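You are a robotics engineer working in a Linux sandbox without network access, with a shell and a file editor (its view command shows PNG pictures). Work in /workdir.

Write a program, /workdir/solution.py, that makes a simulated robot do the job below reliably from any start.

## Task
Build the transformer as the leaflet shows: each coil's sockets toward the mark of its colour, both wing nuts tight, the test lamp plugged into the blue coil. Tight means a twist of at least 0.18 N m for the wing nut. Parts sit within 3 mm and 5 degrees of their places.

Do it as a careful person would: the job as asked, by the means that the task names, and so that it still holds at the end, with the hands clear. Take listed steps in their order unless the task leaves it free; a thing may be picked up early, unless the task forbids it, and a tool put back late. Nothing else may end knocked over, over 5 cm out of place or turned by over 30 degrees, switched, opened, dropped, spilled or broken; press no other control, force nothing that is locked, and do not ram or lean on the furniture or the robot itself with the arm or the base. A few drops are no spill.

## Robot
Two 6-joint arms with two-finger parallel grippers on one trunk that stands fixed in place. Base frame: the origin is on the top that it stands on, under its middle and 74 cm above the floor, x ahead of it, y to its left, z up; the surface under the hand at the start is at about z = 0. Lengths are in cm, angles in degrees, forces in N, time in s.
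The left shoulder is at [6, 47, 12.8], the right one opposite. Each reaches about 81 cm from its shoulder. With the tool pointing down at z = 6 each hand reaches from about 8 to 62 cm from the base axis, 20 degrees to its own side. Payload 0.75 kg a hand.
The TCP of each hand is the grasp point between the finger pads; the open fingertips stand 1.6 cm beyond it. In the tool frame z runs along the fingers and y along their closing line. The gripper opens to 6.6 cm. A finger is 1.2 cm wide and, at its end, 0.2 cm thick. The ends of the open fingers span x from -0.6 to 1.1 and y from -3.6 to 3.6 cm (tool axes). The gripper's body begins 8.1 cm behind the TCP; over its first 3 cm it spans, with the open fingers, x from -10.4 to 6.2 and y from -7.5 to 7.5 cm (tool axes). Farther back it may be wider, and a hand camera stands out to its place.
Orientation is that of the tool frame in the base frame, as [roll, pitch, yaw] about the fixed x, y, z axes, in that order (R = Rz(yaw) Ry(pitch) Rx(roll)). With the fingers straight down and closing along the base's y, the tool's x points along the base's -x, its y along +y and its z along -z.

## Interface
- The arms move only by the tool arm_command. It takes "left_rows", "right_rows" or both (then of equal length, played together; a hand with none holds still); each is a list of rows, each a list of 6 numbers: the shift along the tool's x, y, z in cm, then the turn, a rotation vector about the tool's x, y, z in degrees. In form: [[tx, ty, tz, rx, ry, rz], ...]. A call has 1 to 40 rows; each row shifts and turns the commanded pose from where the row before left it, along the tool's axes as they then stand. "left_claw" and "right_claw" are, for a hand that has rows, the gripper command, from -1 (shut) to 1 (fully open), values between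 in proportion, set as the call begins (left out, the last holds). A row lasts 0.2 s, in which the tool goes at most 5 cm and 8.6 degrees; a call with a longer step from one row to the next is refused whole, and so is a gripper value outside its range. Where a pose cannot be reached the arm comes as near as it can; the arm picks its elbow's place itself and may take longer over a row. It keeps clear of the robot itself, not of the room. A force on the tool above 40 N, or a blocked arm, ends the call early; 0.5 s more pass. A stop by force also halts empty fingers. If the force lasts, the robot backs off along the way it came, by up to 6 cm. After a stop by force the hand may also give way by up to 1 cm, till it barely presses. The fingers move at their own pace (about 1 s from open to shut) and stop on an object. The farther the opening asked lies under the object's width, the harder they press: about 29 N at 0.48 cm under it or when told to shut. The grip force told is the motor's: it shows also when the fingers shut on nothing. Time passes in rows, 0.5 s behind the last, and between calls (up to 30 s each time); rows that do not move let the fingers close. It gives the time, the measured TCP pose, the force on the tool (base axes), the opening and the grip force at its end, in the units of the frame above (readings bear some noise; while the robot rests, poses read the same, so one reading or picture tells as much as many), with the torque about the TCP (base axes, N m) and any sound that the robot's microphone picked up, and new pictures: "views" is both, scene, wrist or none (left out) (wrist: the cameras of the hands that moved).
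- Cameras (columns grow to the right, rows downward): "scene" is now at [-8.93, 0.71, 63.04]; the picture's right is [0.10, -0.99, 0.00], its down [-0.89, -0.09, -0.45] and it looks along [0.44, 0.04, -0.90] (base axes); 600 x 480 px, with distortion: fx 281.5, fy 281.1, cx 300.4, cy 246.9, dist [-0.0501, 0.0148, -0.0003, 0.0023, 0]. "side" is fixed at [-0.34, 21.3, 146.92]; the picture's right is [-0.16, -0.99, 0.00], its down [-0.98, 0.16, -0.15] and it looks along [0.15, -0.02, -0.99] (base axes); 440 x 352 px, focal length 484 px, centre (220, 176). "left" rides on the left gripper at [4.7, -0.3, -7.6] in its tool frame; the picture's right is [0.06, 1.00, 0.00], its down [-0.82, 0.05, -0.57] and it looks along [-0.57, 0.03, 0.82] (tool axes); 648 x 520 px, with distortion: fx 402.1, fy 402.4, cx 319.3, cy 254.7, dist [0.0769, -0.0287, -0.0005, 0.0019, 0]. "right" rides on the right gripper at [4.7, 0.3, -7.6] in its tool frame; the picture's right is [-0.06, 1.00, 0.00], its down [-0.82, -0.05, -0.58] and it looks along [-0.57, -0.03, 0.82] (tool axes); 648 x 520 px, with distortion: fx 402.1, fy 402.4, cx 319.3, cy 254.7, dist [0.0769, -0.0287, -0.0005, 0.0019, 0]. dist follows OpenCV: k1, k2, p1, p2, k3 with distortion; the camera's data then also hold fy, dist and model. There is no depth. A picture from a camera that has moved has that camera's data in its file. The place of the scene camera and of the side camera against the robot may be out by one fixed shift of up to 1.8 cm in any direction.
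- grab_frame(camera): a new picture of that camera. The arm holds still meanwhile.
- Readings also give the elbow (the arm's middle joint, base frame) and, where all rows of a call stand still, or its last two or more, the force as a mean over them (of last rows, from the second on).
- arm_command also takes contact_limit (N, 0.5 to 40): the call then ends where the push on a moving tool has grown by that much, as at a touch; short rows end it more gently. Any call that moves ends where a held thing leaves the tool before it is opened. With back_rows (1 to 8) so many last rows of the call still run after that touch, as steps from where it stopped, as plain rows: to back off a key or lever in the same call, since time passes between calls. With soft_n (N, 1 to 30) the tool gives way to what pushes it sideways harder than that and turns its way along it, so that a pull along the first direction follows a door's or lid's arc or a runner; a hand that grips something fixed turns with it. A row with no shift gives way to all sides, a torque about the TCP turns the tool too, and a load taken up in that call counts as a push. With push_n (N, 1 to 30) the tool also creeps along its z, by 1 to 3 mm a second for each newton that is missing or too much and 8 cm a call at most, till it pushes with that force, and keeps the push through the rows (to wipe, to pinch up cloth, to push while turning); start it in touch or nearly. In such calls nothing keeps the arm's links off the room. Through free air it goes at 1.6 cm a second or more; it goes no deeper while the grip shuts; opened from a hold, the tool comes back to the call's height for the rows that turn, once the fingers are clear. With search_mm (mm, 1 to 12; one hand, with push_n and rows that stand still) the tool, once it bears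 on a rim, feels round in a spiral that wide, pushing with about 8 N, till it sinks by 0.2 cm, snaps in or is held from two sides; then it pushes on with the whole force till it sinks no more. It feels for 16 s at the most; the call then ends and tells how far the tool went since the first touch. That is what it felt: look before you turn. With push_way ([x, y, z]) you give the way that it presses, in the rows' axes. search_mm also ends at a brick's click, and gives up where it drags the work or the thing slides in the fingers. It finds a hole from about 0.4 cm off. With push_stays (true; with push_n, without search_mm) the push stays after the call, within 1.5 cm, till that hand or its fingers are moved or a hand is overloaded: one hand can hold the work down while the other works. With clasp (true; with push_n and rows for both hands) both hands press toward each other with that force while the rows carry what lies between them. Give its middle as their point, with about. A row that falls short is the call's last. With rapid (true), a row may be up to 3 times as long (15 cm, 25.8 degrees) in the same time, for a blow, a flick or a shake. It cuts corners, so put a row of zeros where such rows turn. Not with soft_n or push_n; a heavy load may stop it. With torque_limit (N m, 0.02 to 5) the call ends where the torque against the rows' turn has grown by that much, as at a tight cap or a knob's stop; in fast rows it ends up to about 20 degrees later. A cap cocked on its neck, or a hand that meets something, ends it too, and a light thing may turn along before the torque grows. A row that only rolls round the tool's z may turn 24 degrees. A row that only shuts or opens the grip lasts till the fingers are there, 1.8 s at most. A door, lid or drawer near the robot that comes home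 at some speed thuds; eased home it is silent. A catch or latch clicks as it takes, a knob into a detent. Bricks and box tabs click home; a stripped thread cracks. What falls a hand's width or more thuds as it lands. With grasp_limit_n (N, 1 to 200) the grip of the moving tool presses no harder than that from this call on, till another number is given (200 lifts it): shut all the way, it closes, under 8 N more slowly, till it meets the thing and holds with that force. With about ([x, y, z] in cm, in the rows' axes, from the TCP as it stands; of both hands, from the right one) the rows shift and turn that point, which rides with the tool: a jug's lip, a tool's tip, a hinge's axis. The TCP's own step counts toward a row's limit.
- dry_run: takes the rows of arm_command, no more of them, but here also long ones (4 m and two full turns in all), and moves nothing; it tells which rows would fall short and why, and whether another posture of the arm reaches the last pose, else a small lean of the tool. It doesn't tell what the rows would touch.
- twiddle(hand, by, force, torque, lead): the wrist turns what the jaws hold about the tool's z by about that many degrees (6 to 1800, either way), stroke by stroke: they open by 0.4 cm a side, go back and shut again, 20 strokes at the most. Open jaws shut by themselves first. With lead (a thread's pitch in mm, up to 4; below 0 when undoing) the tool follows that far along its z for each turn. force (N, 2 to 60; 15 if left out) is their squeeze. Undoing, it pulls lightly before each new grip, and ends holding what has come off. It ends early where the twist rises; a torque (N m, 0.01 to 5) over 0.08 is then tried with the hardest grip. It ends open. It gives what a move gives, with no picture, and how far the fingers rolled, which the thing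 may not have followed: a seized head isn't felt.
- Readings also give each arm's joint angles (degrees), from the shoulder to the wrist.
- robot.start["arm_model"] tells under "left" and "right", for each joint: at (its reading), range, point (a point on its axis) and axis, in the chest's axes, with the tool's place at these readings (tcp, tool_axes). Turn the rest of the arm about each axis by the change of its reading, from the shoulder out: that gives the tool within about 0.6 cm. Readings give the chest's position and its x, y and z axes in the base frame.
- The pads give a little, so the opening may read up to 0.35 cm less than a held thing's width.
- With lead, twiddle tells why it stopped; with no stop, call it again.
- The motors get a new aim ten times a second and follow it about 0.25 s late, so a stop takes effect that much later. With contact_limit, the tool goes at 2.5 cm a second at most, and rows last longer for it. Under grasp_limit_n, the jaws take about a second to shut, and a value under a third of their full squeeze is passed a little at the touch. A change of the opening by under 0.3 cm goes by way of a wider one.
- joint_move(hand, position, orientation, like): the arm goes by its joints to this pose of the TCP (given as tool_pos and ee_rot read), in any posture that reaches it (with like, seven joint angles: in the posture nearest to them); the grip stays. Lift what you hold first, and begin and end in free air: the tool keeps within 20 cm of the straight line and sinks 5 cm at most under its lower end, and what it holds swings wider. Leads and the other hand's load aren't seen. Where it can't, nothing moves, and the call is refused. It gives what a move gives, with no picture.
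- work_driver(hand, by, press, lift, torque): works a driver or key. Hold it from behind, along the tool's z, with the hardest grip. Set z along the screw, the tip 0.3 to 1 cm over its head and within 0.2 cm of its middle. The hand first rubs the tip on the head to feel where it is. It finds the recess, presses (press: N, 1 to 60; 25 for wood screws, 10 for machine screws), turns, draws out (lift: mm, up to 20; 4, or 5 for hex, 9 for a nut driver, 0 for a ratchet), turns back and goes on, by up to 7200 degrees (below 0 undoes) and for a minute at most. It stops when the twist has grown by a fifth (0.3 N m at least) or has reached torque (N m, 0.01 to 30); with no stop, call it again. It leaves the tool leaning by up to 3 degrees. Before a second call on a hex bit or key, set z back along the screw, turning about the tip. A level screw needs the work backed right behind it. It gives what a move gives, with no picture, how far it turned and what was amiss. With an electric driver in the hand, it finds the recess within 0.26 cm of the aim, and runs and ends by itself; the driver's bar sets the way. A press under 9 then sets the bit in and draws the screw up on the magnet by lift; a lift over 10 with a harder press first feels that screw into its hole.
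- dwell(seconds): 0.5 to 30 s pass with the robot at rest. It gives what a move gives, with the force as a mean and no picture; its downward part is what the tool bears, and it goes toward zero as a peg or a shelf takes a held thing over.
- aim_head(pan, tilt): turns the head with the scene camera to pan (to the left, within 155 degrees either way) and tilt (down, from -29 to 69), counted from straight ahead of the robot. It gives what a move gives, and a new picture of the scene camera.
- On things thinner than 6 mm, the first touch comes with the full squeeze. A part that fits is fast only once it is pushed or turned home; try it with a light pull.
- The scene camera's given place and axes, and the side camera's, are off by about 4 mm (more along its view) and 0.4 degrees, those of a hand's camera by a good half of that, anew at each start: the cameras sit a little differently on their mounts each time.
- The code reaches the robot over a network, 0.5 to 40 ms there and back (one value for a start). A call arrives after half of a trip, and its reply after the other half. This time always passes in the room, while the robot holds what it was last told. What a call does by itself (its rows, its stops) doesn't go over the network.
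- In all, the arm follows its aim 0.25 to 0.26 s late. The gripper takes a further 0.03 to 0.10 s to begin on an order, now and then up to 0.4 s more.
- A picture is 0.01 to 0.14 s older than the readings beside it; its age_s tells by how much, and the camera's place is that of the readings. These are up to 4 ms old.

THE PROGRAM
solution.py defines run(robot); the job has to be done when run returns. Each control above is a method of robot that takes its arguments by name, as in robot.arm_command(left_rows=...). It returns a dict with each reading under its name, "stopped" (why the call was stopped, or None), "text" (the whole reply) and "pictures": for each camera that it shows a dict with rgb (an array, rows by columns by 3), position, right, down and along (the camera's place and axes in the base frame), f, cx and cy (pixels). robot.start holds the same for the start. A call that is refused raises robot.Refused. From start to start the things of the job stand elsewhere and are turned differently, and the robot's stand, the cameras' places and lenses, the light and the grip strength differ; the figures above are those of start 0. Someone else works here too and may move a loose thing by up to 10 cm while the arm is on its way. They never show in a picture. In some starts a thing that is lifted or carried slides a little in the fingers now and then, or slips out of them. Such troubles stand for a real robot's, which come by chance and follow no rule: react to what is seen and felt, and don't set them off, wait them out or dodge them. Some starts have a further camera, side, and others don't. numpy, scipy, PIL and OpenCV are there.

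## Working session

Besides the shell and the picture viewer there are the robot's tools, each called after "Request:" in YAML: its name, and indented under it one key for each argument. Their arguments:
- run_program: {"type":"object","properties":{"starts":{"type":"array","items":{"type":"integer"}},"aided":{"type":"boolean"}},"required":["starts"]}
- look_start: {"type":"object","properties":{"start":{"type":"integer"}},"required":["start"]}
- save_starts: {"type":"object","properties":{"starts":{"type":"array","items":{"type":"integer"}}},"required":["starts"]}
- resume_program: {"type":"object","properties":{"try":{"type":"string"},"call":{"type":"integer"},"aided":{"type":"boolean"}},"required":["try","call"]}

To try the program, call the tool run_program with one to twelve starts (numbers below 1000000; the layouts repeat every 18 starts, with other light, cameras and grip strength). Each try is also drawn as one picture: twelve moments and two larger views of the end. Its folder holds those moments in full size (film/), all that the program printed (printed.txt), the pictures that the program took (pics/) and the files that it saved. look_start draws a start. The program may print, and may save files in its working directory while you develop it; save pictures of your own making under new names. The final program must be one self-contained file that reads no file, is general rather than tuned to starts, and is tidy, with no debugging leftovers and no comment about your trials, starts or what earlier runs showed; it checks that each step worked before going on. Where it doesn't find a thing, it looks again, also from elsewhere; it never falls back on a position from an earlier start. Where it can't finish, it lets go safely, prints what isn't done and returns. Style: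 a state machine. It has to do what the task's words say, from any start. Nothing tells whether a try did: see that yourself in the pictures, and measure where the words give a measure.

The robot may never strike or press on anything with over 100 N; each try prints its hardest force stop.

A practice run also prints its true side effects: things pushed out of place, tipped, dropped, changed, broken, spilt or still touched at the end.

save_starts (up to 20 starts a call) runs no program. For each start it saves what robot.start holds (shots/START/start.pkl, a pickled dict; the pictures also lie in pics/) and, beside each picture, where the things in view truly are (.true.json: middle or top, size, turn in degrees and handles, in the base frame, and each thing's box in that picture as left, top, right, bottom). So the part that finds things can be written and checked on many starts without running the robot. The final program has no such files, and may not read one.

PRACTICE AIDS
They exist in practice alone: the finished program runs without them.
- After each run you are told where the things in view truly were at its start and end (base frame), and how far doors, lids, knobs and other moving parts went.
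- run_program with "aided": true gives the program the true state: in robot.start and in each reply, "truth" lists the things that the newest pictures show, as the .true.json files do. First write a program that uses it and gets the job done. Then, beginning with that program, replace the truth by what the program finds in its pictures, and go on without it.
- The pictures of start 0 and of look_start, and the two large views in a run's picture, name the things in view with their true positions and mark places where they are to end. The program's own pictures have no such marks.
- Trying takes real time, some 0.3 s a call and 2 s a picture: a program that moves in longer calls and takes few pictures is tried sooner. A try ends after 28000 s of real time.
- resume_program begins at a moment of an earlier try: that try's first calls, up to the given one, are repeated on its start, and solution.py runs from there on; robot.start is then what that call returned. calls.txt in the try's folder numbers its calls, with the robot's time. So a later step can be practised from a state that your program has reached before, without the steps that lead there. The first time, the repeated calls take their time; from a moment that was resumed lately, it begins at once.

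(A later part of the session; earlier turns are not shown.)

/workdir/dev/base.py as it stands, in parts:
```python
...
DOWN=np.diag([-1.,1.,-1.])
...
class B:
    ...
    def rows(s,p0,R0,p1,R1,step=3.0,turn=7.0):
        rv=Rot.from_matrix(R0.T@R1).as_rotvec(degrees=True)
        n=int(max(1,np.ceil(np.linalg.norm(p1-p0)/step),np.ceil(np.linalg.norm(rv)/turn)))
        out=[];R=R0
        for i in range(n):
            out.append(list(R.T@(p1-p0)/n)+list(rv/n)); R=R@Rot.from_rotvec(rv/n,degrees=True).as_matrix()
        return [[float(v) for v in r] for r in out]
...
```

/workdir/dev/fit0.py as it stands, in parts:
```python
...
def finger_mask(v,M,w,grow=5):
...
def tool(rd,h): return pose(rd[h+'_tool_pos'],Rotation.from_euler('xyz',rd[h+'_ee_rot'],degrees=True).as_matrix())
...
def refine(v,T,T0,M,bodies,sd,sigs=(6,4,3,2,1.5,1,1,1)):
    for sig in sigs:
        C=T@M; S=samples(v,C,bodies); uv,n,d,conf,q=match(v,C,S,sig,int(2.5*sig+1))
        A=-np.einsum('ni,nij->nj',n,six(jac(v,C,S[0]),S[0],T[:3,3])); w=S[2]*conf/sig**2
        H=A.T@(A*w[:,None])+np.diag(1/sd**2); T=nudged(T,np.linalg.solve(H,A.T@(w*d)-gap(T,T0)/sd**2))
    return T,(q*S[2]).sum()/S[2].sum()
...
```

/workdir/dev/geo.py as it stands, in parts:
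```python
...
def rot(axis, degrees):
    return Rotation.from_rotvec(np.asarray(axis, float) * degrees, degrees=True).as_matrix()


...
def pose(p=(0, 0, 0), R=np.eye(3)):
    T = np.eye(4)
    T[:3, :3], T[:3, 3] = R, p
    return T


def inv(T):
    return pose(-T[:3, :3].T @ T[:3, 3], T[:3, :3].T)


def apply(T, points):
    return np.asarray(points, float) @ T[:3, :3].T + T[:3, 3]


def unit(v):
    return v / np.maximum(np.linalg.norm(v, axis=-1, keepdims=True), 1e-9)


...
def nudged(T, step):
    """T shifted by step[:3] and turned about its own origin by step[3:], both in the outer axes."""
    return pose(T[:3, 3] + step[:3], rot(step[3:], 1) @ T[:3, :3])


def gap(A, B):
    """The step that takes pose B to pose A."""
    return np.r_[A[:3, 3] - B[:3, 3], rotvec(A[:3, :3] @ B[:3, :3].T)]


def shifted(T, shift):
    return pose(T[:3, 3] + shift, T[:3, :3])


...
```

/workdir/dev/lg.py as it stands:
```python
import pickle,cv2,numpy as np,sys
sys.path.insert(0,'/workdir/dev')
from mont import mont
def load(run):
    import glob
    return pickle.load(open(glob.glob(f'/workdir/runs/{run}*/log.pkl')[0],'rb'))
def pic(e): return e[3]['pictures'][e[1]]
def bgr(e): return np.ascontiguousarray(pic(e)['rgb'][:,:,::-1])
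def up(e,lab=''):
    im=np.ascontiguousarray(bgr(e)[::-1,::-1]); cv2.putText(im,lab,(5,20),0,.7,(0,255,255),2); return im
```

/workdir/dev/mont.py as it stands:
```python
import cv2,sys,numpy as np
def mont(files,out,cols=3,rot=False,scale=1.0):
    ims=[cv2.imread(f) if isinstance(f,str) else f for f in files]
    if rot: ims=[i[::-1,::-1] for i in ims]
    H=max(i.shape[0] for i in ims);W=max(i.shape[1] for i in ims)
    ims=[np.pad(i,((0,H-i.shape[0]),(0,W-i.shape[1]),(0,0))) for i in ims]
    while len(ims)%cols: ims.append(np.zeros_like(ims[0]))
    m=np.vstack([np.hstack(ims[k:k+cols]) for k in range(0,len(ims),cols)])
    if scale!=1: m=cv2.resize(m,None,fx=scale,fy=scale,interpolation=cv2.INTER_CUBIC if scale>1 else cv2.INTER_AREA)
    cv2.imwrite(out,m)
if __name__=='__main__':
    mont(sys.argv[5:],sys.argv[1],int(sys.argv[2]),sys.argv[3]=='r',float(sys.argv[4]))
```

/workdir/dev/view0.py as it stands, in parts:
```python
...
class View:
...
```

View /tmp/v/a.png

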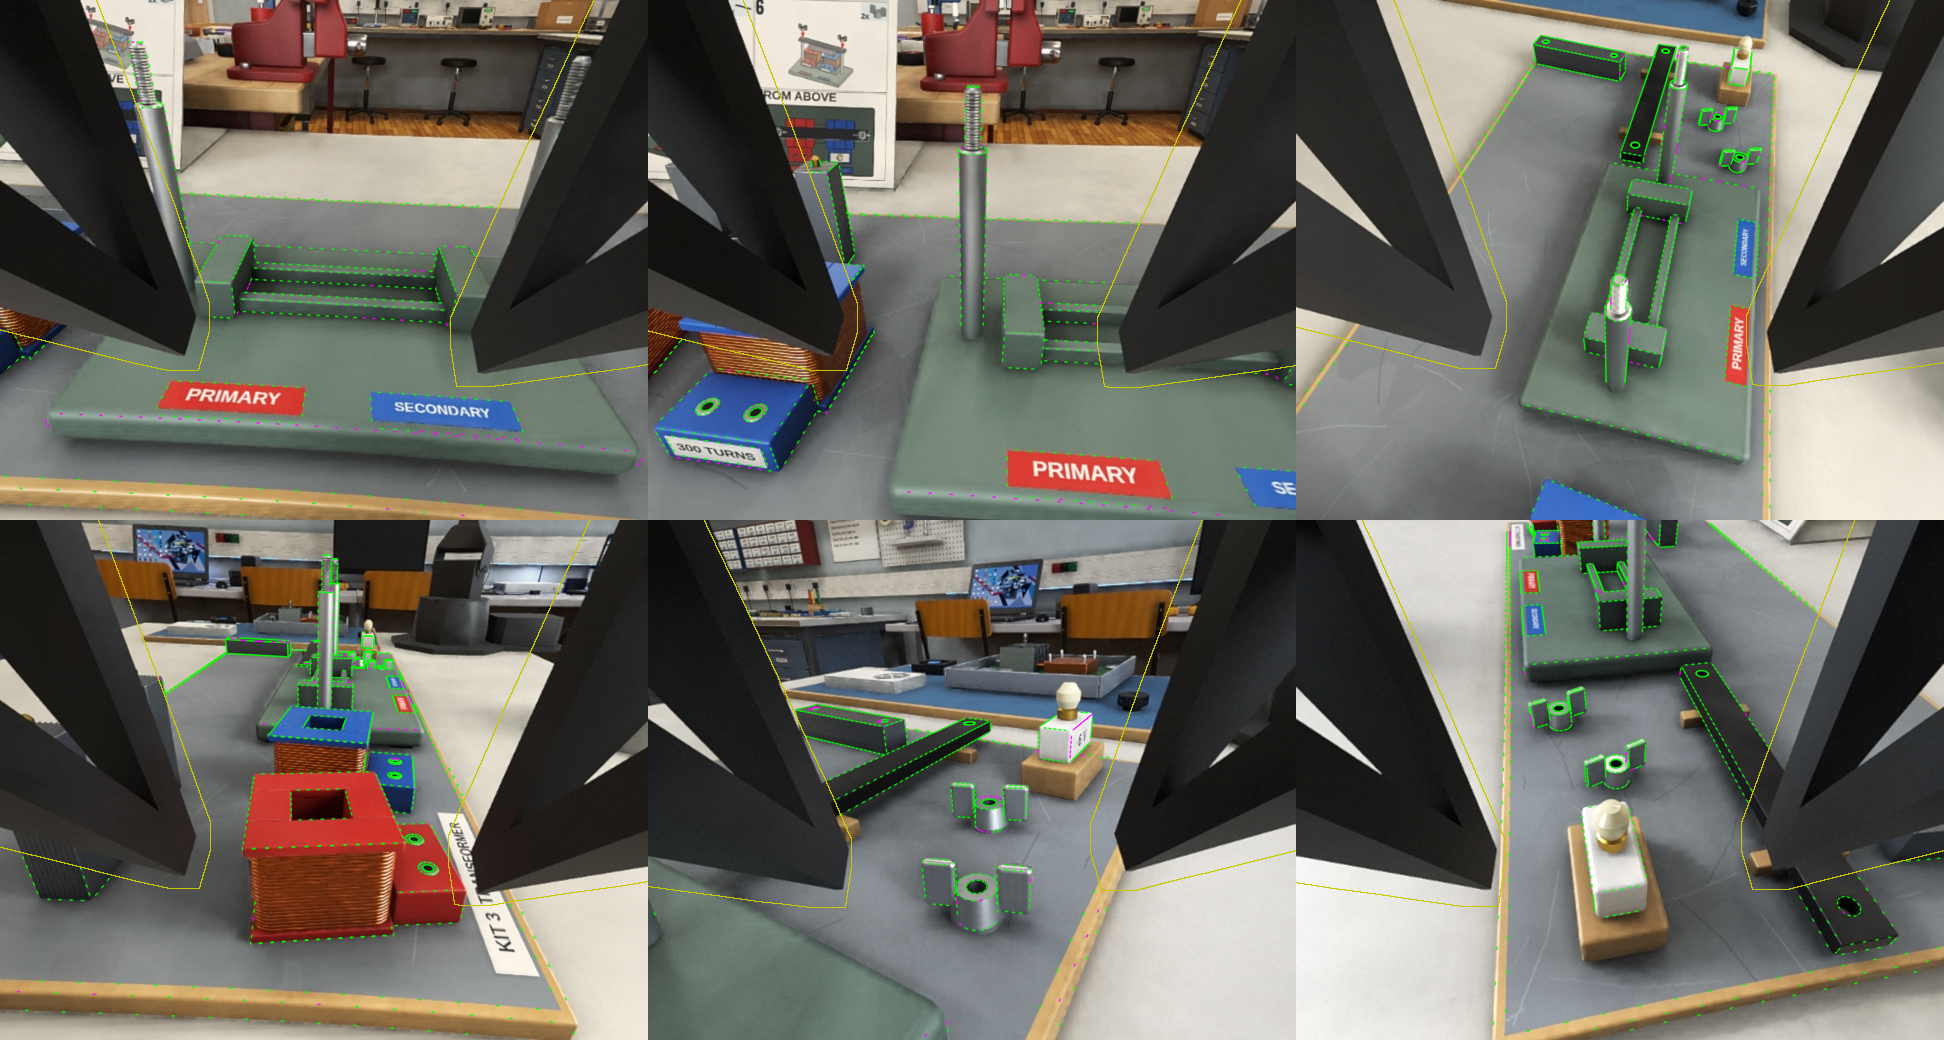

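```bash
cd /workdir; cat > dev/kin0.py <<'E'
from geo import *
class Chain:
    def __init__(s,m,chest=(0,0,12.8)):
        keep=[0,1,3,4,5,6]; s.keep=keep
        s.at=np.array(m['at'])[keep]; s.pt=np.array(m['point'])[keep]+chest; s.ax=unit(np.array(m['axis'])[keep]); s.T=pose(np.array(m['tcp'])+chest,np.array(m['tool_axes']).T)
    def fk(s,q):
        q=np.array(q,float); q=q[s.keep] if len(q)==7 else q
        G=np.eye(4); P=[];A=[]
        for i in range(6):
            P.append(apply(G,s.pt[i]));A.append(G[:3,:3]@s.ax[i]); R=rot(s.ax[i],q[i]-s.at[i]); G=G@pose(s.pt[i]-R@s.pt[i],R)
        T=G@s.T; P=np.array(P);A=np.array(A)
        return T,np.r_[np.radians(np.cross(A,T[:3,3]-P)).T,A.T]
E
cat > /tmp/f.py <<'E'
import sys; sys.path.insert(0,'/workdir/dev')
from lg import *; from fit0 import *; from kin0 import *
np.set_printoptions(suppress=True,linewidth=200)
D,kinds,BT,V=pickle.load(open('dev/cal.pkl','rb')); S={k:shapes0.MAKE[k](D[k]) for k in D}; bodies=list(zip([S[k] for k in kinds],BT))
L=load('003'); st=pickle.load(open('shots/4/start.pkl','rb'))
ch={h:Chain(st['arm_model'][h]) for h in('left','right')}
T=[x for n,x,_,_ in V if n==('003',15,'left')][0]; prev=tool(L[15][2],'left')
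for i in range(15,46):
    e=L[i];h=e[1];v=View(pic(e));T0=tool(e[2],h);M=inv(T0)@v.T; v.mask=finger_mask(v,M,e[2][h+'_grip_width'],12)
    T=T@inv(prev)@T0; prev=T0; T,q=refine(v,T,T,M,bodies,np.array([.7,.7,.7,3,3,3]),(2,1.5,1,1,1)); J=ch[h].fk(e[2][h+'_joint angles'])[1]
    Tc=v.T@inv(V[0][2])
    print(i,T0[:3,3],gap(T@M,v.T).round(2),np.linalg.solve(J,gap(T,T0)).round(2),e[2][h+'_joint angles'])
for h in('left','right'):
    A=[];b=[]
    for n,Xp,M,T0 in V:
        if n[0]=='003' and n[2]==h:
            J=ch[h].fk(L[n[1]][2][h+'_joint angles'])[1]; R=T0[:3,:3]; K=np.zeros((6,6)); K[:3,:3]=K[3:,3:]=R
            A.append(np.c_[J,K]); b.append(gap(Xp,T0))
    W=np.tile([10,10,10,3,3,3],len(A)); A=np.vstack(A);b=np.concatenate(b)
    x=np.linalg.lstsq(np.r_[A*W[:,None],np.diag(1/np.array([3]*6+[.3]*3+[.4]*3))],np.r_[b*W,np.zeros(12)],rcond=None)[0]
    print(h,x.round(2)); print((b-A@x).reshape(-1,6).round(2))
E
python3 /tmp/f.py
```

```text
15 [21.96 18.31 13.99] [ 0.36  0.34 -0.12 -1.02  1.48 -0.37] [-1.5  -0.1   0.6   1.89 -0.68 -2.44] [60.9, -3.3, 0.0, 111.1, 0.0, 72.0, 61.0]
16 [22.01 18.19 14.05] [ 0.4   0.33 -0.13 -1.03  1.48 -0.37] [-1.54 -0.05  0.56  1.88 -0.69 -2.48] [60.9, -3.1, 0.0, 110.7, 0.0, 72.3, 61.0]
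17 [22.18 18.15 14.01] [ 0.39  0.32 -0.13 -1.03  1.49 -0.34] [-1.51 -0.03  0.54  1.89 -0.68 -2.42] [60.7, -2.8, 0.0, 110.5, 0.0, 72.3, 60.7]
18 [22.35 18.15 14.05] [ 0.38  0.34 -0.12 -1.02  1.45 -0.36] [-1.5  -0.07  0.57  1.85 -0.67 -2.42] [60.5, -2.7, 0.0, 110.3, 0.0, 72.3, 60.5]
19 [22.62 18.15 14.07] [ 0.4   0.34 -0.13 -1.05  1.48 -0.37] [-1.54 -0.05  0.56  1.9  -0.68 -2.48] [60.1, -2.5, 0.0, 110.0, 0.0, 72.4, 60.1]
20 [22.81 18.18 14.02] [ 0.39  0.32 -0.11 -1.04  1.48 -0.35] [-1.5  -0.03  0.5   1.89 -0.63 -2.42] [59.8, -2.3, 0.0, 109.8, 0.0, 72.4, 59.8]
21 [22.81 18.17 14.03] [ 0.41  0.32 -0.11 -1.05  1.49 -0.34] [-1.54 -0.02  0.49  1.91 -0.63 -2.45] [59.8, -2.3, 0.0, 109.8, 0.0, 72.4, 59.8]
22 [22.68 18.08 14.01] [ 0.39  0.3  -0.12 -1.04  1.5  -0.35] [-1.49  0.    0.48  1.92 -0.63 -2.41] [60.1, -2.3, 0.0, 109.8, 0.0, 72.4, 60.2]
23 [22.57 18.02 14.03] [ 0.41  0.32 -0.12 -1.02  1.47 -0.33] [-1.53 -0.02  0.5   1.88 -0.63 -2.42] [60.2, -2.3, 0.0, 109.8, 0.0, 72.4, 60.4]
24 [22.43 17.93 14.05] [ 0.43  0.3  -0.11 -1.02  1.49 -0.35] [-1.54  0.03  0.44  1.89 -0.62 -2.46] [60.5, -2.3, 0.0, 109.8, 0.0, 72.4, 60.6]
25 [22.22 17.84 14.01] [ 0.4   0.34 -0.12 -1.    1.47 -0.35] [-1.51 -0.06  0.56  1.86 -0.66 -2.42] [60.9, -2.3, 0.0, 109.8, 0.0, 72.4, 61.0]
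26 [22.14 17.96 13.94] [ 0.42  0.32 -0.14 -1.02  1.46 -0.34] [-1.53 -0.01  0.53  1.86 -0.7  -2.43] [60.9, -2.4, 0.0, 110.1, 0.0, 72.4, 61.0]
27 [22.07 18.13 13.91] [ 0.4   0.3  -0.12 -1.01  1.48 -0.36] [-1.49 -0.    0.49  1.86 -0.65 -2.42] [60.9, -2.7, 0.0, 110.4, 0.0, 72.4, 60.9]
28 [22.04 18.32 13.94] [ 0.41  0.3  -0.12 -1.02  1.48 -0.36] [-1.52  0.02  0.47  1.87 -0.65 -2.46] [60.8, -3.0, 0.0, 110.8, 0.0, 72.4, 60.8]
29 [22.01 18.56 13.96] [ 0.37  0.31 -0.12 -1.03  1.46 -0.34] [-1.47 -0.05  0.54  1.86 -0.68 -2.39] [60.6, -3.4, 0.0, 111.2, 0.0, 72.4, 60.6]
30 [22.08 18.8  13.89] [ 0.39  0.3  -0.14 -1.02  1.46 -0.32] [-1.51  0.    0.52  1.85 -0.69 -2.4 ] [60.4, -3.7, 0.0, 111.7, 0.0, 72.3, 60.4]
31 [22.08 18.81 13.9 ] [ 0.39  0.3  -0.14 -1.03  1.47 -0.32] [-1.52 -0.    0.52  1.86 -0.69 -2.41] [60.4, -3.7, 0.0, 111.7, 0.0, 72.3, 60.4]
32 [22.07 18.8  13.91] [ 0.39  0.3  -0.14 -1.03  1.45 -0.32] [-1.51 -0.    0.53  1.85 -0.7  -2.41] [60.4, -3.7, 0.0, 111.7, 0.0, 72.3, 60.5]
33 [21.98 18.64 13.97] [ 0.4   0.32 -0.11 -1.03  1.47 -0.34] [-1.55 -0.03  0.51  1.87 -0.65 -2.46] [60.6, -3.7, 0.0, 111.5, 0.0, 72.3, 60.7]
34 [21.98 18.49 14.02] [ 0.41  0.33 -0.11 -1.05  1.46 -0.32] [-1.57 -0.05  0.53  1.88 -0.68 -2.45] [60.7, -3.6, 0.0, 111.2, 0.0, 72.3, 60.8]
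35 [22.03 18.36 14.  ] [ 0.4   0.3  -0.13 -1.02  1.49 -0.34] [-1.52  0.    0.51  1.88 -0.68 -2.43] [60.8, -3.2, 0.0, 110.9, 0.0, 72.3, 60.9]
36 [22.01 18.23 14.18] [ 0.4   0.31 -0.12 -1.03  1.51 -0.35] [-1.52 -0.02  0.5   1.9  -0.65 -2.44] [60.9, -3.2, 0.0, 110.5, 0.0, 72.7, 61.0]
37 [21.98 18.25 14.27] [ 0.39  0.33 -0.13 -1.02  1.46 -0.36] [-1.51 -0.06  0.57  1.85 -0.69 -2.42] [60.9, -3.2, 0.0, 110.3, 0.0, 73.0, 61.0]
38 [22.   18.2  14.42] [ 0.39  0.33 -0.11 -1.04  1.52 -0.36] [-1.53 -0.07  0.56  1.91 -0.66 -2.44] [61.0, -3.2, 0.0, 110.0, 0.0, 73.3, 61.0]
39 [22.01 18.15 14.6 ] [ 0.4   0.32 -0.11 -1.01  1.48 -0.4 ] [-1.51 -0.06  0.53  1.85 -0.64 -2.44] [61.0, -3.2, 0.0, 109.7, 0.0, 73.7, 61.1]
40 [22.03 18.13 14.8 ] [ 0.41  0.35 -0.11 -1.06  1.54 -0.39] [-1.58 -0.08  0.57  1.92 -0.67 -2.51] [61.0, -3.2, 0.0, 109.3, 0.0, 74.2, 61.1]
41 [22.04 18.11 14.81] [ 0.41  0.35 -0.1  -1.04  1.53 -0.4 ] [-1.57 -0.08  0.55  1.91 -0.63 -2.49] [61.0, -3.2, 0.0, 109.2, 0.0, 74.2, 61.1]
42 [22.08 18.   14.81] [ 0.42  0.33 -0.11 -1.04  1.5  -0.39] [-1.57 -0.06  0.53  1.9  -0.65 -2.48] [61.0, -3.2, 0.0, 109.2, 0.0, 73.8, 61.1]
43 [22.14 17.9  14.77] [ 0.41  0.35 -0.09 -1.03  1.54 -0.39] [-1.58 -0.08  0.53  1.94 -0.6  -2.51] [61.0, -3.2, 0.0, 109.3, 0.0, 73.4, 61.1]
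44 [22.13 17.89 14.63] [ 0.4   0.3  -0.1  -1.01  1.48 -0.39] [-1.5  -0.03  0.47  1.89 -0.61 -2.43] [61.0, -3.2, 0.0, 109.6, 0.0, 72.9, 61.1]
45 [22.15 17.89 14.51] [ 0.39  0.33 -0.1  -1.04  1.51 -0.39] [-1.53 -0.08  0.54  1.93 -0.64 -2.48] [61.0, -3.1, 0.0, 109.8, 0.0, 72.7, 61.1]
left [-0.67 -0.43  0.21  1.82  0.   -1.48 -0.38  0.14  0.34  0.07 -0.01  0.03]
[[-0.06  0.02  0.05 -0.01  0.19 -0.07]
 [-0.04  0.08  0.02 -0.03 -0.08  0.04]
 [-0.03 -0.01  0.02  0.01 -0.02  0.08]
 [-0.02 -0.02  0.02 -0.07 -0.04 -0.02]
 [ 0.02  0.08 -0.03  0.01  0.03 -0.04]
 [-0.03 -0.01  0.01 -0.09 -0.07  0.04]
 [ 0.    0.05  0.06 -0.07  0.04  0.01]
 [-0.   -0.    0.01 -0.23  0.01  0.  ]
 [ 0.   -0.   -0.03 -0.13  0.02 -0.12]
 [-0.02  0.04 -0.07 -0.19  0.16 -0.02]
 [ 0.07  0.01 -0.04  0.05  0.25 -0.01]
 [ 0.03 -0.02 -0.01  0.13  0.07 -0.06]
 [-0.05 -0.04  0.03 -0.16  0.23  0.1 ]
 [ 0.04 -0.08 -0.04 -0.04  0.02  0.04]
 [ 0.08  0.01 -0.08  0.07 -0.02 -0.12]
 [ 0.04  0.04 -0.05  0.08  0.08 -0.08]]
right [ 0.01 -0.2  -0.   -1.    0.24 -2.16 -0.29  0.19  0.2  -0.19  0.15 -0.04]
[[ 0.01 -0.04  0.03  0.22  0.23  0.1 ]
 [ 0.06  0.06  0.08 -0.1   0.08  0.17]
 [-0.04 -0.01  0.04 -0.36 -0.12  0.11]
 [ 0.02  0.   -0.03  0.23  0.35  0.07]
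 [-0.01  0.02 -0.03 -0.35  0.04  0.11]
 [ 0.03 -0.04 -0.13  0.13  0.26  0.03]
 [-0.    0.02 -0.04  0.09  0.11 -0.06]
 [ 0.01  0.08 -0.09  0.14  0.15  0.03]
 [ 0.08 -0.05  0.07  0.14  0.2   0.01]
 [ 0.03  0.05  0.02 -0.18  0.05  0.04]
 [ 0.02  0.04  0.08 -0.14  0.04 -0.07]]
```

```bash
cd /workdir; cat > dev/e3.py <<'E'
def run(robot):
    b=B(robot); rec=[]
    rng=np.random.default_rng(1)
    ch={h:Chain(robot.start['arm_model'][h]) for h in('left','right')}
    def go(h,T,tag):
        b.go(h,T[:3,3],T[:3,:3]); rec.append((h,tag,T.copy(),{k:v for k,v in b.last.items() if k not in('pictures','truth')}))
    for h,ps in(('left',[[27,20,18],[26,3,19]]),('right',[[30,-22,14],[26,-6,19]])):
        for p in ps:
            T=pose(p,DOWN); go(h,T,'far')
            for j in range(6):
                s=[.3,.3,.5,1,1,1][j]
                for d in [4,1,.3,-3,-3,-1,-.3,2]:
                    J=ch[h].fk(b.last[h+'_joint angles'])[1]; T=nudged(T,J[:,j]*d*s); go(h,T,j)
            b.last=robot.dwell(seconds=3); rec.append((h,'dwell',T.copy(),b.last))
        go(h,pose([28,25 if h=='left' else -25,22],DOWN),'far')
    pickle.dump(rec,open('log.pkl','wb'))
E
cat dev/geo.py dev/base.py <(grep -v "^from geo" dev/kin0.py) dev/e3.py > solution.py; sed -i 's/^        print(h,.t.,s.last/        0 and print(h,"t",s.last/' solution.py
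```

```text
(no output)
```

Request:
run_program:
  starts: [5,6]

```text
start 5: the program ran to its end; ended at 160 s after 202 calls; force stops 0; side effects: none; picture: runs/004_start5/film.png
truly, at the start (base frame, cm): iron core middle [35.6, 19.5, 4.6], turned -90.0 degrees; red coil middle [24.5, 22.8, 3.1], turned -82.0 degrees; blue coil middle [24.8, 14.1, 3.1], turned -96.0 degrees; iron yoke middle [38.4, -27.5, 2.0], turned -4.0 degrees; clamp bar middle [29.8, -22.5, 2.2], turned -90.0 degrees; wing nut middle [20.9, -16.0, 2.0], turned -160.0 degrees; wing nut middle [23.3, -21.2, 2.0], turned -160.0 degrees; test lamp middle [22.1, -27.5, 3.8], turned -90.0 degrees; core stand middle [25.3, -2.0, 7.2], turned -90.0 degrees; grey work board middle [30.6, -2.0, 1.3], turned -90.0 degrees; red banana plug middle [22.0, 36.0, 0.6], turned 94.0 degrees; red patch lead middle [37.0, 38.0, 0.2]; knurled nut middle [21.9, -44.5, 1.7], turned 180.0 degrees; red banana plug middle [22.0, 40.0, 0.6], turned 117.0 degrees; transformer leaflet middle [60.6, 36.5, 13.3], turned -90.0 degrees; yellow banana plug middle [22.0, 42.4, 0.6], turned -95.0 degrees
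truly, at the end (base frame, cm): iron core middle [35.6, 19.5, 4.6], turned -90.0 degrees; red coil middle [24.5, 22.8, 3.1], turned -82.0 degrees; blue coil middle [24.8, 14.1, 3.1], turned -96.0 degrees; iron yoke middle [38.4, -27.5, 2.0], turned -4.0 degrees; clamp bar middle [29.8, -22.5, 2.2], turned -90.0 degrees; wing nut middle [20.9, -16.0, 2.0], turned -160.0 degrees; wing nut middle [23.3, -21.2, 2.0], turned -160.0 degrees; test lamp middle [22.1, -27.5, 3.8], turned -90.0 degrees; red banana plug middle [22.0, 36.0, 0.6], turned 94.0 degrees; red banana plug middle [22.0, 40.0, 0.6], turned 117.0 degrees; red patch lead middle [37.0, 38.0, 0.2]; yellow banana plug middle [22.0, 42.4, 0.6], turned -95.0 degrees; knurled nut middle [21.9, -44.5, 1.7], turned 180.0 degrees; core stand middle [25.3, -2.0, 7.2], turned -90.0 degrees; yellow patch lead middle [37.0, 44.4, 0.2]; yellow banana plug middle [22.0, 46.4, 0.6], turned 91.0 degrees

start 6: the program ran to its end; ended at 163 s after 202 calls; force stops 0; side effects: none; picture: runs/004_start6/film.png
truly, at the start (base frame, cm): iron core middle [35.6, 19.5, 4.6], turned -90.0 degrees; red coil middle [24.5, 22.8, 3.1], turned -82.0 degrees; blue coil middle [24.8, 14.1, 3.1], turned -96.0 degrees; iron yoke middle [38.4, -27.5, 2.0], turned -4.0 degrees; clamp bar middle [29.8, -22.5, 2.2], turned -90.0 degrees; wing nut middle [20.9, -16.0, 2.0], turned -160.0 degrees; wing nut middle [23.3, -21.2, 2.0], turned -160.0 degrees; test lamp middle [22.1, -27.5, 3.8], turned -90.0 degrees; core stand middle [25.3, -2.0, 7.2], turned -90.0 degrees; grey work board middle [30.6, -2.0, 1.3], turned -90.0 degrees; red banana plug middle [22.0, 36.0, 0.6], turned 94.0 degrees; red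 patch lead middle [37.0, 38.0, 0.2]; knurled nut middle [21.9, -44.5, 1.7], turned 180.0 degrees; red banana plug middle [22.0, 40.0, 0.6], turned 117.0 degrees; transformer leaflet middle [60.6, 36.5, 13.3], turned -90.0 degrees; yellow banana plug middle [22.0, 42.4, 0.6], turned -95.0 degrees
truly, at the end (base frame, cm): iron core middle [35.6, 19.5, 4.6], turned -90.0 degrees; red coil middle [24.5, 22.8, 3.1], turned -82.0 degrees; blue coil middle [24.8, 14.1, 3.1], turned -96.0 degrees; iron yoke middle [38.4, -27.5, 2.0], turned -4.0 degrees; clamp bar middle [29.8, -22.5, 2.2], turned -90.0 degrees; wing nut middle [20.9, -16.0, 2.0], turned -160.0 degrees; wing nut middle [23.3, -21.2, 2.0], turned -160.0 degrees; test lamp middle [22.1, -27.5, 3.8], turned -90.0 degrees; red banana plug middle [22.0, 36.0, 0.6], turned 94.0 degrees; red banana plug middle [22.0, 40.0, 0.6], turned 117.0 degrees; red patch lead middle [37.0, 38.0, 0.2]; yellow banana plug middle [22.0, 42.4, 0.6], turned -95.0 degrees; knurled nut middle [21.9, -44.5, 1.7], turned 180.0 degrees; core stand middle [25.3, -2.0, 7.2], turned -90.0 degrees; yellow patch lead middle [37.0, 44.4, 0.2]; grey work board middle [30.6, -2.0, 1.3], turned -90.0 degrees
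```

```bash
cd /workdir; cat > /tmp/f.py <<'E'
import sys; sys.path.insert(0,'/workdir/dev')
from lg import *; from fit0 import *; from kin0 import *
np.set_printoptions(suppress=True,linewidth=200)
for run,s in(('004',5),('005',6)):
    L=load(run); st=pickle.load(open(f'shots/{s}/start.pkl','rb')); ch={h:Chain(st['arm_model'][h]) for h in('left','right')}
    cur=None;row=[]
    for h,tag,T,rd in L:
        J=ch[h].fk(rd[h+'_joint angles'])[1]; lead=np.linalg.solve(J,gap(T,tool(rd,h)))
        if tag!=cur and row: print('   j',cur,np.array(row).round(2)); row=[]
        cur=tag
        if tag in('far','dwell'): print(s,h,tag,lead.round(2),rd[h+'_joint angles'])
        else: row.append(lead[tag])
E
python3 /tmp/f.py
```

```text
5 left far [-0.01 -0.66  0.62 -0.13 -0.44  0.12] [52.1, -1.8, 0.0, 101.6, 0.1, 80.8, 51.9]
   j 0 [ 0.16  0.18  0.27 -0.01  0.08  0.08  0.    0.35]
   j 1 [ 0.85  0.47  0.56 -0.33 -0.76 -0.5  -0.58  0.05]
   j 2 [ 0.24  0.11  0.16 -0.57 -0.85 -0.41 -0.53  0.24]
   j 3 [ 0.3   0.28  0.22 -0.04 -0.3  -0.27 -0.28  0.42]
   j 4 [ 0.33  0.54  0.12 -0.17 -0.39 -0.17 -0.22  0.52]
   j 5 [ 0.11  0.31  0.26 -0.31 -0.26 -0.24 -0.16  0.22]
5 left dwell [ 0.03  0.27 -0.14 -0.07  0.3   0.13] [52.1, -2.6, 0.0, 102.7, 0.1, 79.5, 51.9]
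5 left far [ 0.06  0.61 -0.62  0.01  0.23  0.06] [65.5, 25.1, 0.0, 61.6, 0.0, 93.1, 65.4]
   j 0 [-0.15  0.17  0.16 -0.11 -0.23 -0.32 -0.4   0.16]
   j 1 [ 0.2   0.52  0.55 -0.33 -1.24 -1.49 -1.55 -0.88]
   j 2 [ 0.17  0.59  0.4  -0.54 -0.45  0.06 -0.13  0.7 ]
   j 3 [ 0.72  0.5   0.49 -0.18 -0.1  -0.19 -0.18  0.61]
   j 4 [ 0.53  0.32  0.51 -0.57 -0.36 -0.82 -0.28  0.5 ]
   j 5 [ 0.3   0.22  0.42 -0.28 -0.41 -0.31 -0.3   0.38]
5 left dwell [-0.12 -0.46  0.05  0.3   0.09  0.37] [65.6, 26.3, 0.0, 61.2, -0.2, 92.7, 65.1]
5 left far [-0.   -0.58  0.38 -0.14  0.2  -0.09] [45.0, -8.5, 0.0, 101.4, 0.1, 87.1, 45.1]
5 right far [-0.09 -1.02  0.81 -0.09 -0.42 -0.26] [46.3, 1.0, 0.0, 106.3, 0.1, 73.3, 46.4]
   j 0 [ 0.09  0.35  0.22  0.06 -0.23 -0.13 -0.15  0.26]
   j 1 [ 0.48  0.51  0.6  -0.3  -0.69 -0.72 -0.68 -0.12]
   j 2 [ 0.15  0.19  0.16 -0.67 -0.66 -0.33 -0.46  0.23]
   j 3 [ 0.31  0.06  0.21 -0.42 -0.54 -0.28 -0.58  0.24]
   j 4 [ 0.29  0.58  0.6  -0.11 -0.47 -0.13 -0.27  0.56]
   j 5 [ 0.43  0.28  0.09 -0.1  -0.21 -0.01 -0.    0.49]
5 right dwell [ 0.11  0.14 -0.03 -0.18  0.1   0.19] [46.1, 0.2, 0.0, 107.3, 0.3, 72.4, 45.9]
5 right far [-0.14  0.54 -0.7   0.04  0.07 -0.04] [64.1, 19.0, 0.0, 71.5, 0.0, 89.7, 64.0]
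   j 0 [-0.07 -0.03  0.05 -0.04 -0.24 -0.13 -0.15 -0.06]
   j 1 [ 0.49  0.43  0.52 -0.39 -1.25 -1.19 -1.26 -0.6 ]
   j 2 [ 0.12  0.13 -0.03 -0.63 -0.7  -0.49 -0.31  0.22]
   j 3 [ 0.64  0.44  0.74 -0.12 -0.21 -0.09  0.15  0.49]
   j 4 [ 0.19  0.07  0.05 -0.45 -0.28 -0.22 -0.57  0.29]
   j 5 [-0.03  0.15  0.07 -0.55 -0.45 -0.46 -0.46  0.15]
5 right dwell [-0.06 -0.32  0.    0.24 -0.13  0.14] [64.0, 20.0, 0.0, 71.0, -0.2, 89.4, 63.8]
5 right far [-0.04 -0.33  0.17  0.    0.3  -0.14] [45.0, -8.8, 0.0, 101.6, 0.0, 87.0, 45.1]Traceback (most recent call last):
  File "/tmp/f.py", line 5, in <module>
    L=load(run); st=pickle.load(open(f'shots/{s}/start.pkl','rb')); ch={h:Chain(st['arm_model'][h]) for h in('left','right')}
  File "/workdir/dev/lg.py", line 6, in load
    return pickle.load(open(glob.glob(f'/workdir/runs/{run}*/log.pkl')[0],'rb'))
                            ~~~~~~~~~~~~~~~~~~~~~~~~~~~~~~~~~~~~~~~~~~^^^
IndexError: list index out of range
```

```bash
cd /workdir; cat > dev/e4.py <<'E'
def tool(rd,h): return pose(rd[h+'_tool_pos'],Rotation.from_euler('xyz',rd[h+'_ee_rot'],degrees=True).as_matrix())
def run(robot):
    b=B(robot); rec=[]; np.set_printoptions(suppress=True,linewidth=200)
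    rng=np.random.default_rng(1)
    ch={h:Chain(robot.start['arm_model'][h]) for h in('left','right')}
    def send(h,T,wait=1):
        p0,R0=b.cmd[h]; rows=b.rows(p0,R0,T[:3,3],T[:3,:3])+[[0]*6]*wait
        b.last=robot.arm_command(**{h+'_rows':rows}); b.cmd[h]=(T[:3,3].copy(),T[:3,:3].copy())
    for h,ps in(('left',[[27,20,18],[26,3,19]]),('right',[[26,-6,19]])):
        edge=np.array([[.15,.45,.2,.3,.3,.25],[-.15,-.6,-.45,-.25,-.25,-.25]])
        def step(G):
            T=tool(b.last,h); J=ch[h].fk(b.last[h+'_joint angles'])[1]; dq=np.linalg.solve(J,gap(G,T)); lead=np.linalg.solve(J,gap(pose(*b.cmd[h]),T))
            arm=np.linalg.norm(J[:3],axis=0)+0.05
            act=np.abs(dq)*arm>0.012
            want=np.where(act,dq+np.where(dq>0,np.maximum(edge[0],lead),np.minimum(edge[1],lead)),lead)
            send(h,nudged(T,J@want))
            T2=tool(b.last,h); mv=np.linalg.solve(J,gap(T2,T)); l2=want-mv
            for j in range(6):
                if act[j] and mv[j]*np.sign(dq[j])*arm[j]>0.02:
                    k=int(dq[j]<0); edge[k,j]=min(edge[k,j],0.5*(edge[k,j]+l2[j]),key=lambda v:0) if 0 else 0.5*edge[k,j]+0.5*(l2[j]-np.sign(dq[j])*0.07)
            e=gap(G,T2); print('  e',e.round(2),'dq',dq.round(2),'mv',mv.round(2),'lead',l2.round(2))
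            return e
        for p in ps:
            G=pose(p,DOWN); send(h,G)
            for k in range(3):
                print(h,'goal',G[:3,3])
                for i in range(10):
                    e=step(G)
                    if np.linalg.norm(e[:2])<0.03 and abs(e[2])<.08 and np.abs(e[3:]).max()<.3: break
                if k==1:
                    print('descend')
                    for i in range(6): G=shifted(G,[0,0,-.3]); step(G)
                G=nudged(G,rng.normal(size=6)*[.15,.15,.15,.5,.5,.5])
        send(h,pose([28,25 if h=='left' else -25,22],DOWN))
E
cat dev/geo.py dev/base.py <(grep -v "^from geo" dev/kin0.py) dev/e4.py > solution.py
```

```text
(no output)
```

Request:
run_program:
  starts: [5]
  aided: true

```text
start 5: the program ran to its end; ended at 83 s after 86 calls; force stops 0; side effects: none; picture: runs/005_start5/film.png
truly, at the start (base frame, cm): iron core middle [35.6, 19.5, 4.6], turned -90.0 degrees; red coil middle [24.5, 22.8, 3.1], turned -82.0 degrees; blue coil middle [24.8, 14.1, 3.1], turned -96.0 degrees; iron yoke middle [38.4, -27.5, 2.0], turned -4.0 degrees; clamp bar middle [29.8, -22.5, 2.2], turned -90.0 degrees; wing nut middle [20.9, -16.0, 2.0], turned -160.0 degrees; wing nut middle [23.3, -21.2, 2.0], turned -160.0 degrees; test lamp middle [22.1, -27.5, 3.8], turned -90.0 degrees; core stand middle [25.3, -2.0, 7.2], turned -90.0 degrees; grey work board middle [30.6, -2.0, 1.3], turned -90.0 degrees; red banana plug middle [22.0, 36.0, 0.6], turned 94.0 degrees; red patch lead middle [37.0, 38.0, 0.2]; knurled nut middle [21.9, -44.5, 1.7], turned 180.0 degrees; red banana plug middle [22.0, 40.0, 0.6], turned 117.0 degrees; transformer leaflet middle [60.6, 36.5, 13.3], turned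 -90.0 degrees; yellow banana plug middle [22.0, 42.4, 0.6], turned -95.0 degrees
truly, at the end (base frame, cm): iron core middle [35.6, 19.5, 4.6], turned -90.0 degrees; red coil middle [24.5, 22.8, 3.1], turned -82.0 degrees; blue coil middle [24.8, 14.1, 3.1], turned -96.0 degrees; iron yoke middle [38.4, -27.5, 2.0], turned -4.0 degrees; clamp bar middle [29.8, -22.5, 2.2], turned -90.0 degrees; wing nut middle [20.9, -16.0, 2.0], turned -160.0 degrees; wing nut middle [23.3, -21.2, 2.0], turned -160.0 degrees; test lamp middle [22.1, -27.5, 3.8], turned -90.0 degrees; red banana plug middle [22.0, 36.0, 0.6], turned 94.0 degrees; red banana plug middle [22.0, 40.0, 0.6], turned 117.0 degrees; red patch lead middle [37.0, 38.0, 0.2]; yellow banana plug middle [22.0, 42.4, 0.6], turned -95.0 degrees; knurled nut middle [21.9, -44.5, 1.7], turned 180.0 degrees; core stand middle [25.3, -2.0, 7.2], turned -90.0 degrees; yellow patch lead middle [37.0, 44.4, 0.2]; grey work board middle [30.6, -2.0, 1.3], turned -90.0 degrees
8  0.16  0.4  -0.29] mv [ 0.    0.11 -0.24  0.01  0.58 -0.5 ] lead [-0.27  0.35 -0.3   0.3   0.07 -0.04]
  e [-0.11  0.01 -0.05 -0.14 -0.01 -0.04] dq [-0.13  0.11 -0.04  0.15 -0.17  0.21] mv [-0.29  0.09 -0.11  0.22 -0.2   0.01] lead [-0.11  0.37 -0.22  0.23 -0.21 -0.04]
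  e [-0.06 -0.07 -0.   -0.14  0.19 -0.14] dq [ 0.16  0.02  0.08 -0.08  0.03  0.21] mv [ 0.18  0.04  0.03 -0.18 -0.16  0.08] lead [ 0.02  0.34  0.41  0.21 -0.05 -0.13]
  e [ 0.   -0.03  0.02 -0.04 -0.01 -0.04] dq [-0.02 -0.02  0.05  0.11  0.19  0.12] mv [-0.01 -0.    0.04  0.14  0.14  0.08] lead [-0.09 -0.99  0.42  0.18  0.   -0.21]
descend
  e [ 0.01  0.    0.05 -0.04 -0.01 -0.04] dq [-0.   -0.02  0.57 -0.03 -0.52  0.04] mv [-0.01 -0.06  0.72  0.   -0.66 -0.  ] lead [-0.09 -0.95  0.27  0.14 -0.05 -0.21]
  e [-0.04  0.   -0.17 -0.04  0.19 -0.04] dq [ 0.    0.05  0.4  -0.03 -0.43  0.05] mv [ 0.02 -0.01  0.17 -0.18 -0.25  0.03] lead [-0.11  0.35  0.51  0.29 -0.26 -0.24]
  e [-0.05 -0.04 -0.04  0.06  0.19 -0.14] dq [-0.02  0.08  0.78  0.15 -0.74  0.02] mv [ 0.03  0.17  0.56 -0.04 -0.64 -0.06] lead [-0.16  0.26  0.73  0.49 -0.36 -0.18]
  e [ 0.05  0.06  0.06  0.16 -0.11 -0.14] dq [-0.05 -0.06  0.75  0.19 -0.66  0.09] mv [-0.04 -0.09  0.9   0.23 -0.59 -0.04] lead [-0.17 -0.9   0.56  0.45 -0.43 -0.14]
  e [ 0.03  0.03  0.12 -0.04 -0.11 -0.14] dq [-0.01  0.06  0.38 -0.04 -0.63  0.14] mv [-0.04 -0.02  0.71  0.09 -0.88 -0.04] lead [-0.13  0.3   0.24  0.16 -0.18 -0.1 ]
  e [-0.03  0.02 -0.14 -0.04  0.09 -0.14] dq [ 0.03  0.11  0.19 -0.12 -0.31  0.19] mv [ 0.02  0.02  0.05 -0.18 -0.16  0.03] lead [ 0.01  0.41  0.47  0.21 -0.35 -0.13]
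right goal [25.91209249 -6.38892402 17.21037922]
  e [ 0.05 -0.03  0.25  0.   -0.1   0.2 ] dq [-0.06 -0.2   0.61  0.09 -0.36  0.33] mv [-0.03 -0.13  0.98  0.18 -0.76  0.57] lead [-0.13 -0.95  0.1   0.17  0.05 -0.06]
  e [ 0.1   0.06  0.14  0.2  -0.2   0.21] dq [-0.04 -0.08 -0.36 -0.08  0.39 -0.24] mv [ 0.   -0.07 -0.11  0.01  0.4   0.  ] lead [-0.17 -0.98 -0.37  0.08  0.04 -0.06]
  e [ 0.   -0.02 -0.04 -0.1   0.01  0.3 ] dq [-0.04 -0.01 -0.25 -0.09 -0.01 -0.24] mv [-0.05 -0.05 -0.28 -0.06 -0.03  0.06] lead [-0.17 -0.92 -0.36  0.04  0.08 -0.41]
  e [-0.07  0.01 -0.07  0.11  0.2   0.01] dq [ 0.    0.04  0.02 -0.04  0.03 -0.3 ] mv [ 0.02  0.07 -0.16 -0.27  0.19 -0.26] lead [-0.19  0.2   0.38  0.28 -0.11 -0.45]
  e [-0.02  0.   -0.07  0.    0.    0.  ] dq [-0.02 -0.04  0.19  0.23 -0.16 -0.04] mv [-0.04 -0.03  0.04  0.22 -0.02 -0.05] lead [-0.17 -0.9   0.52  0.28 -0.25 -0.39]
```

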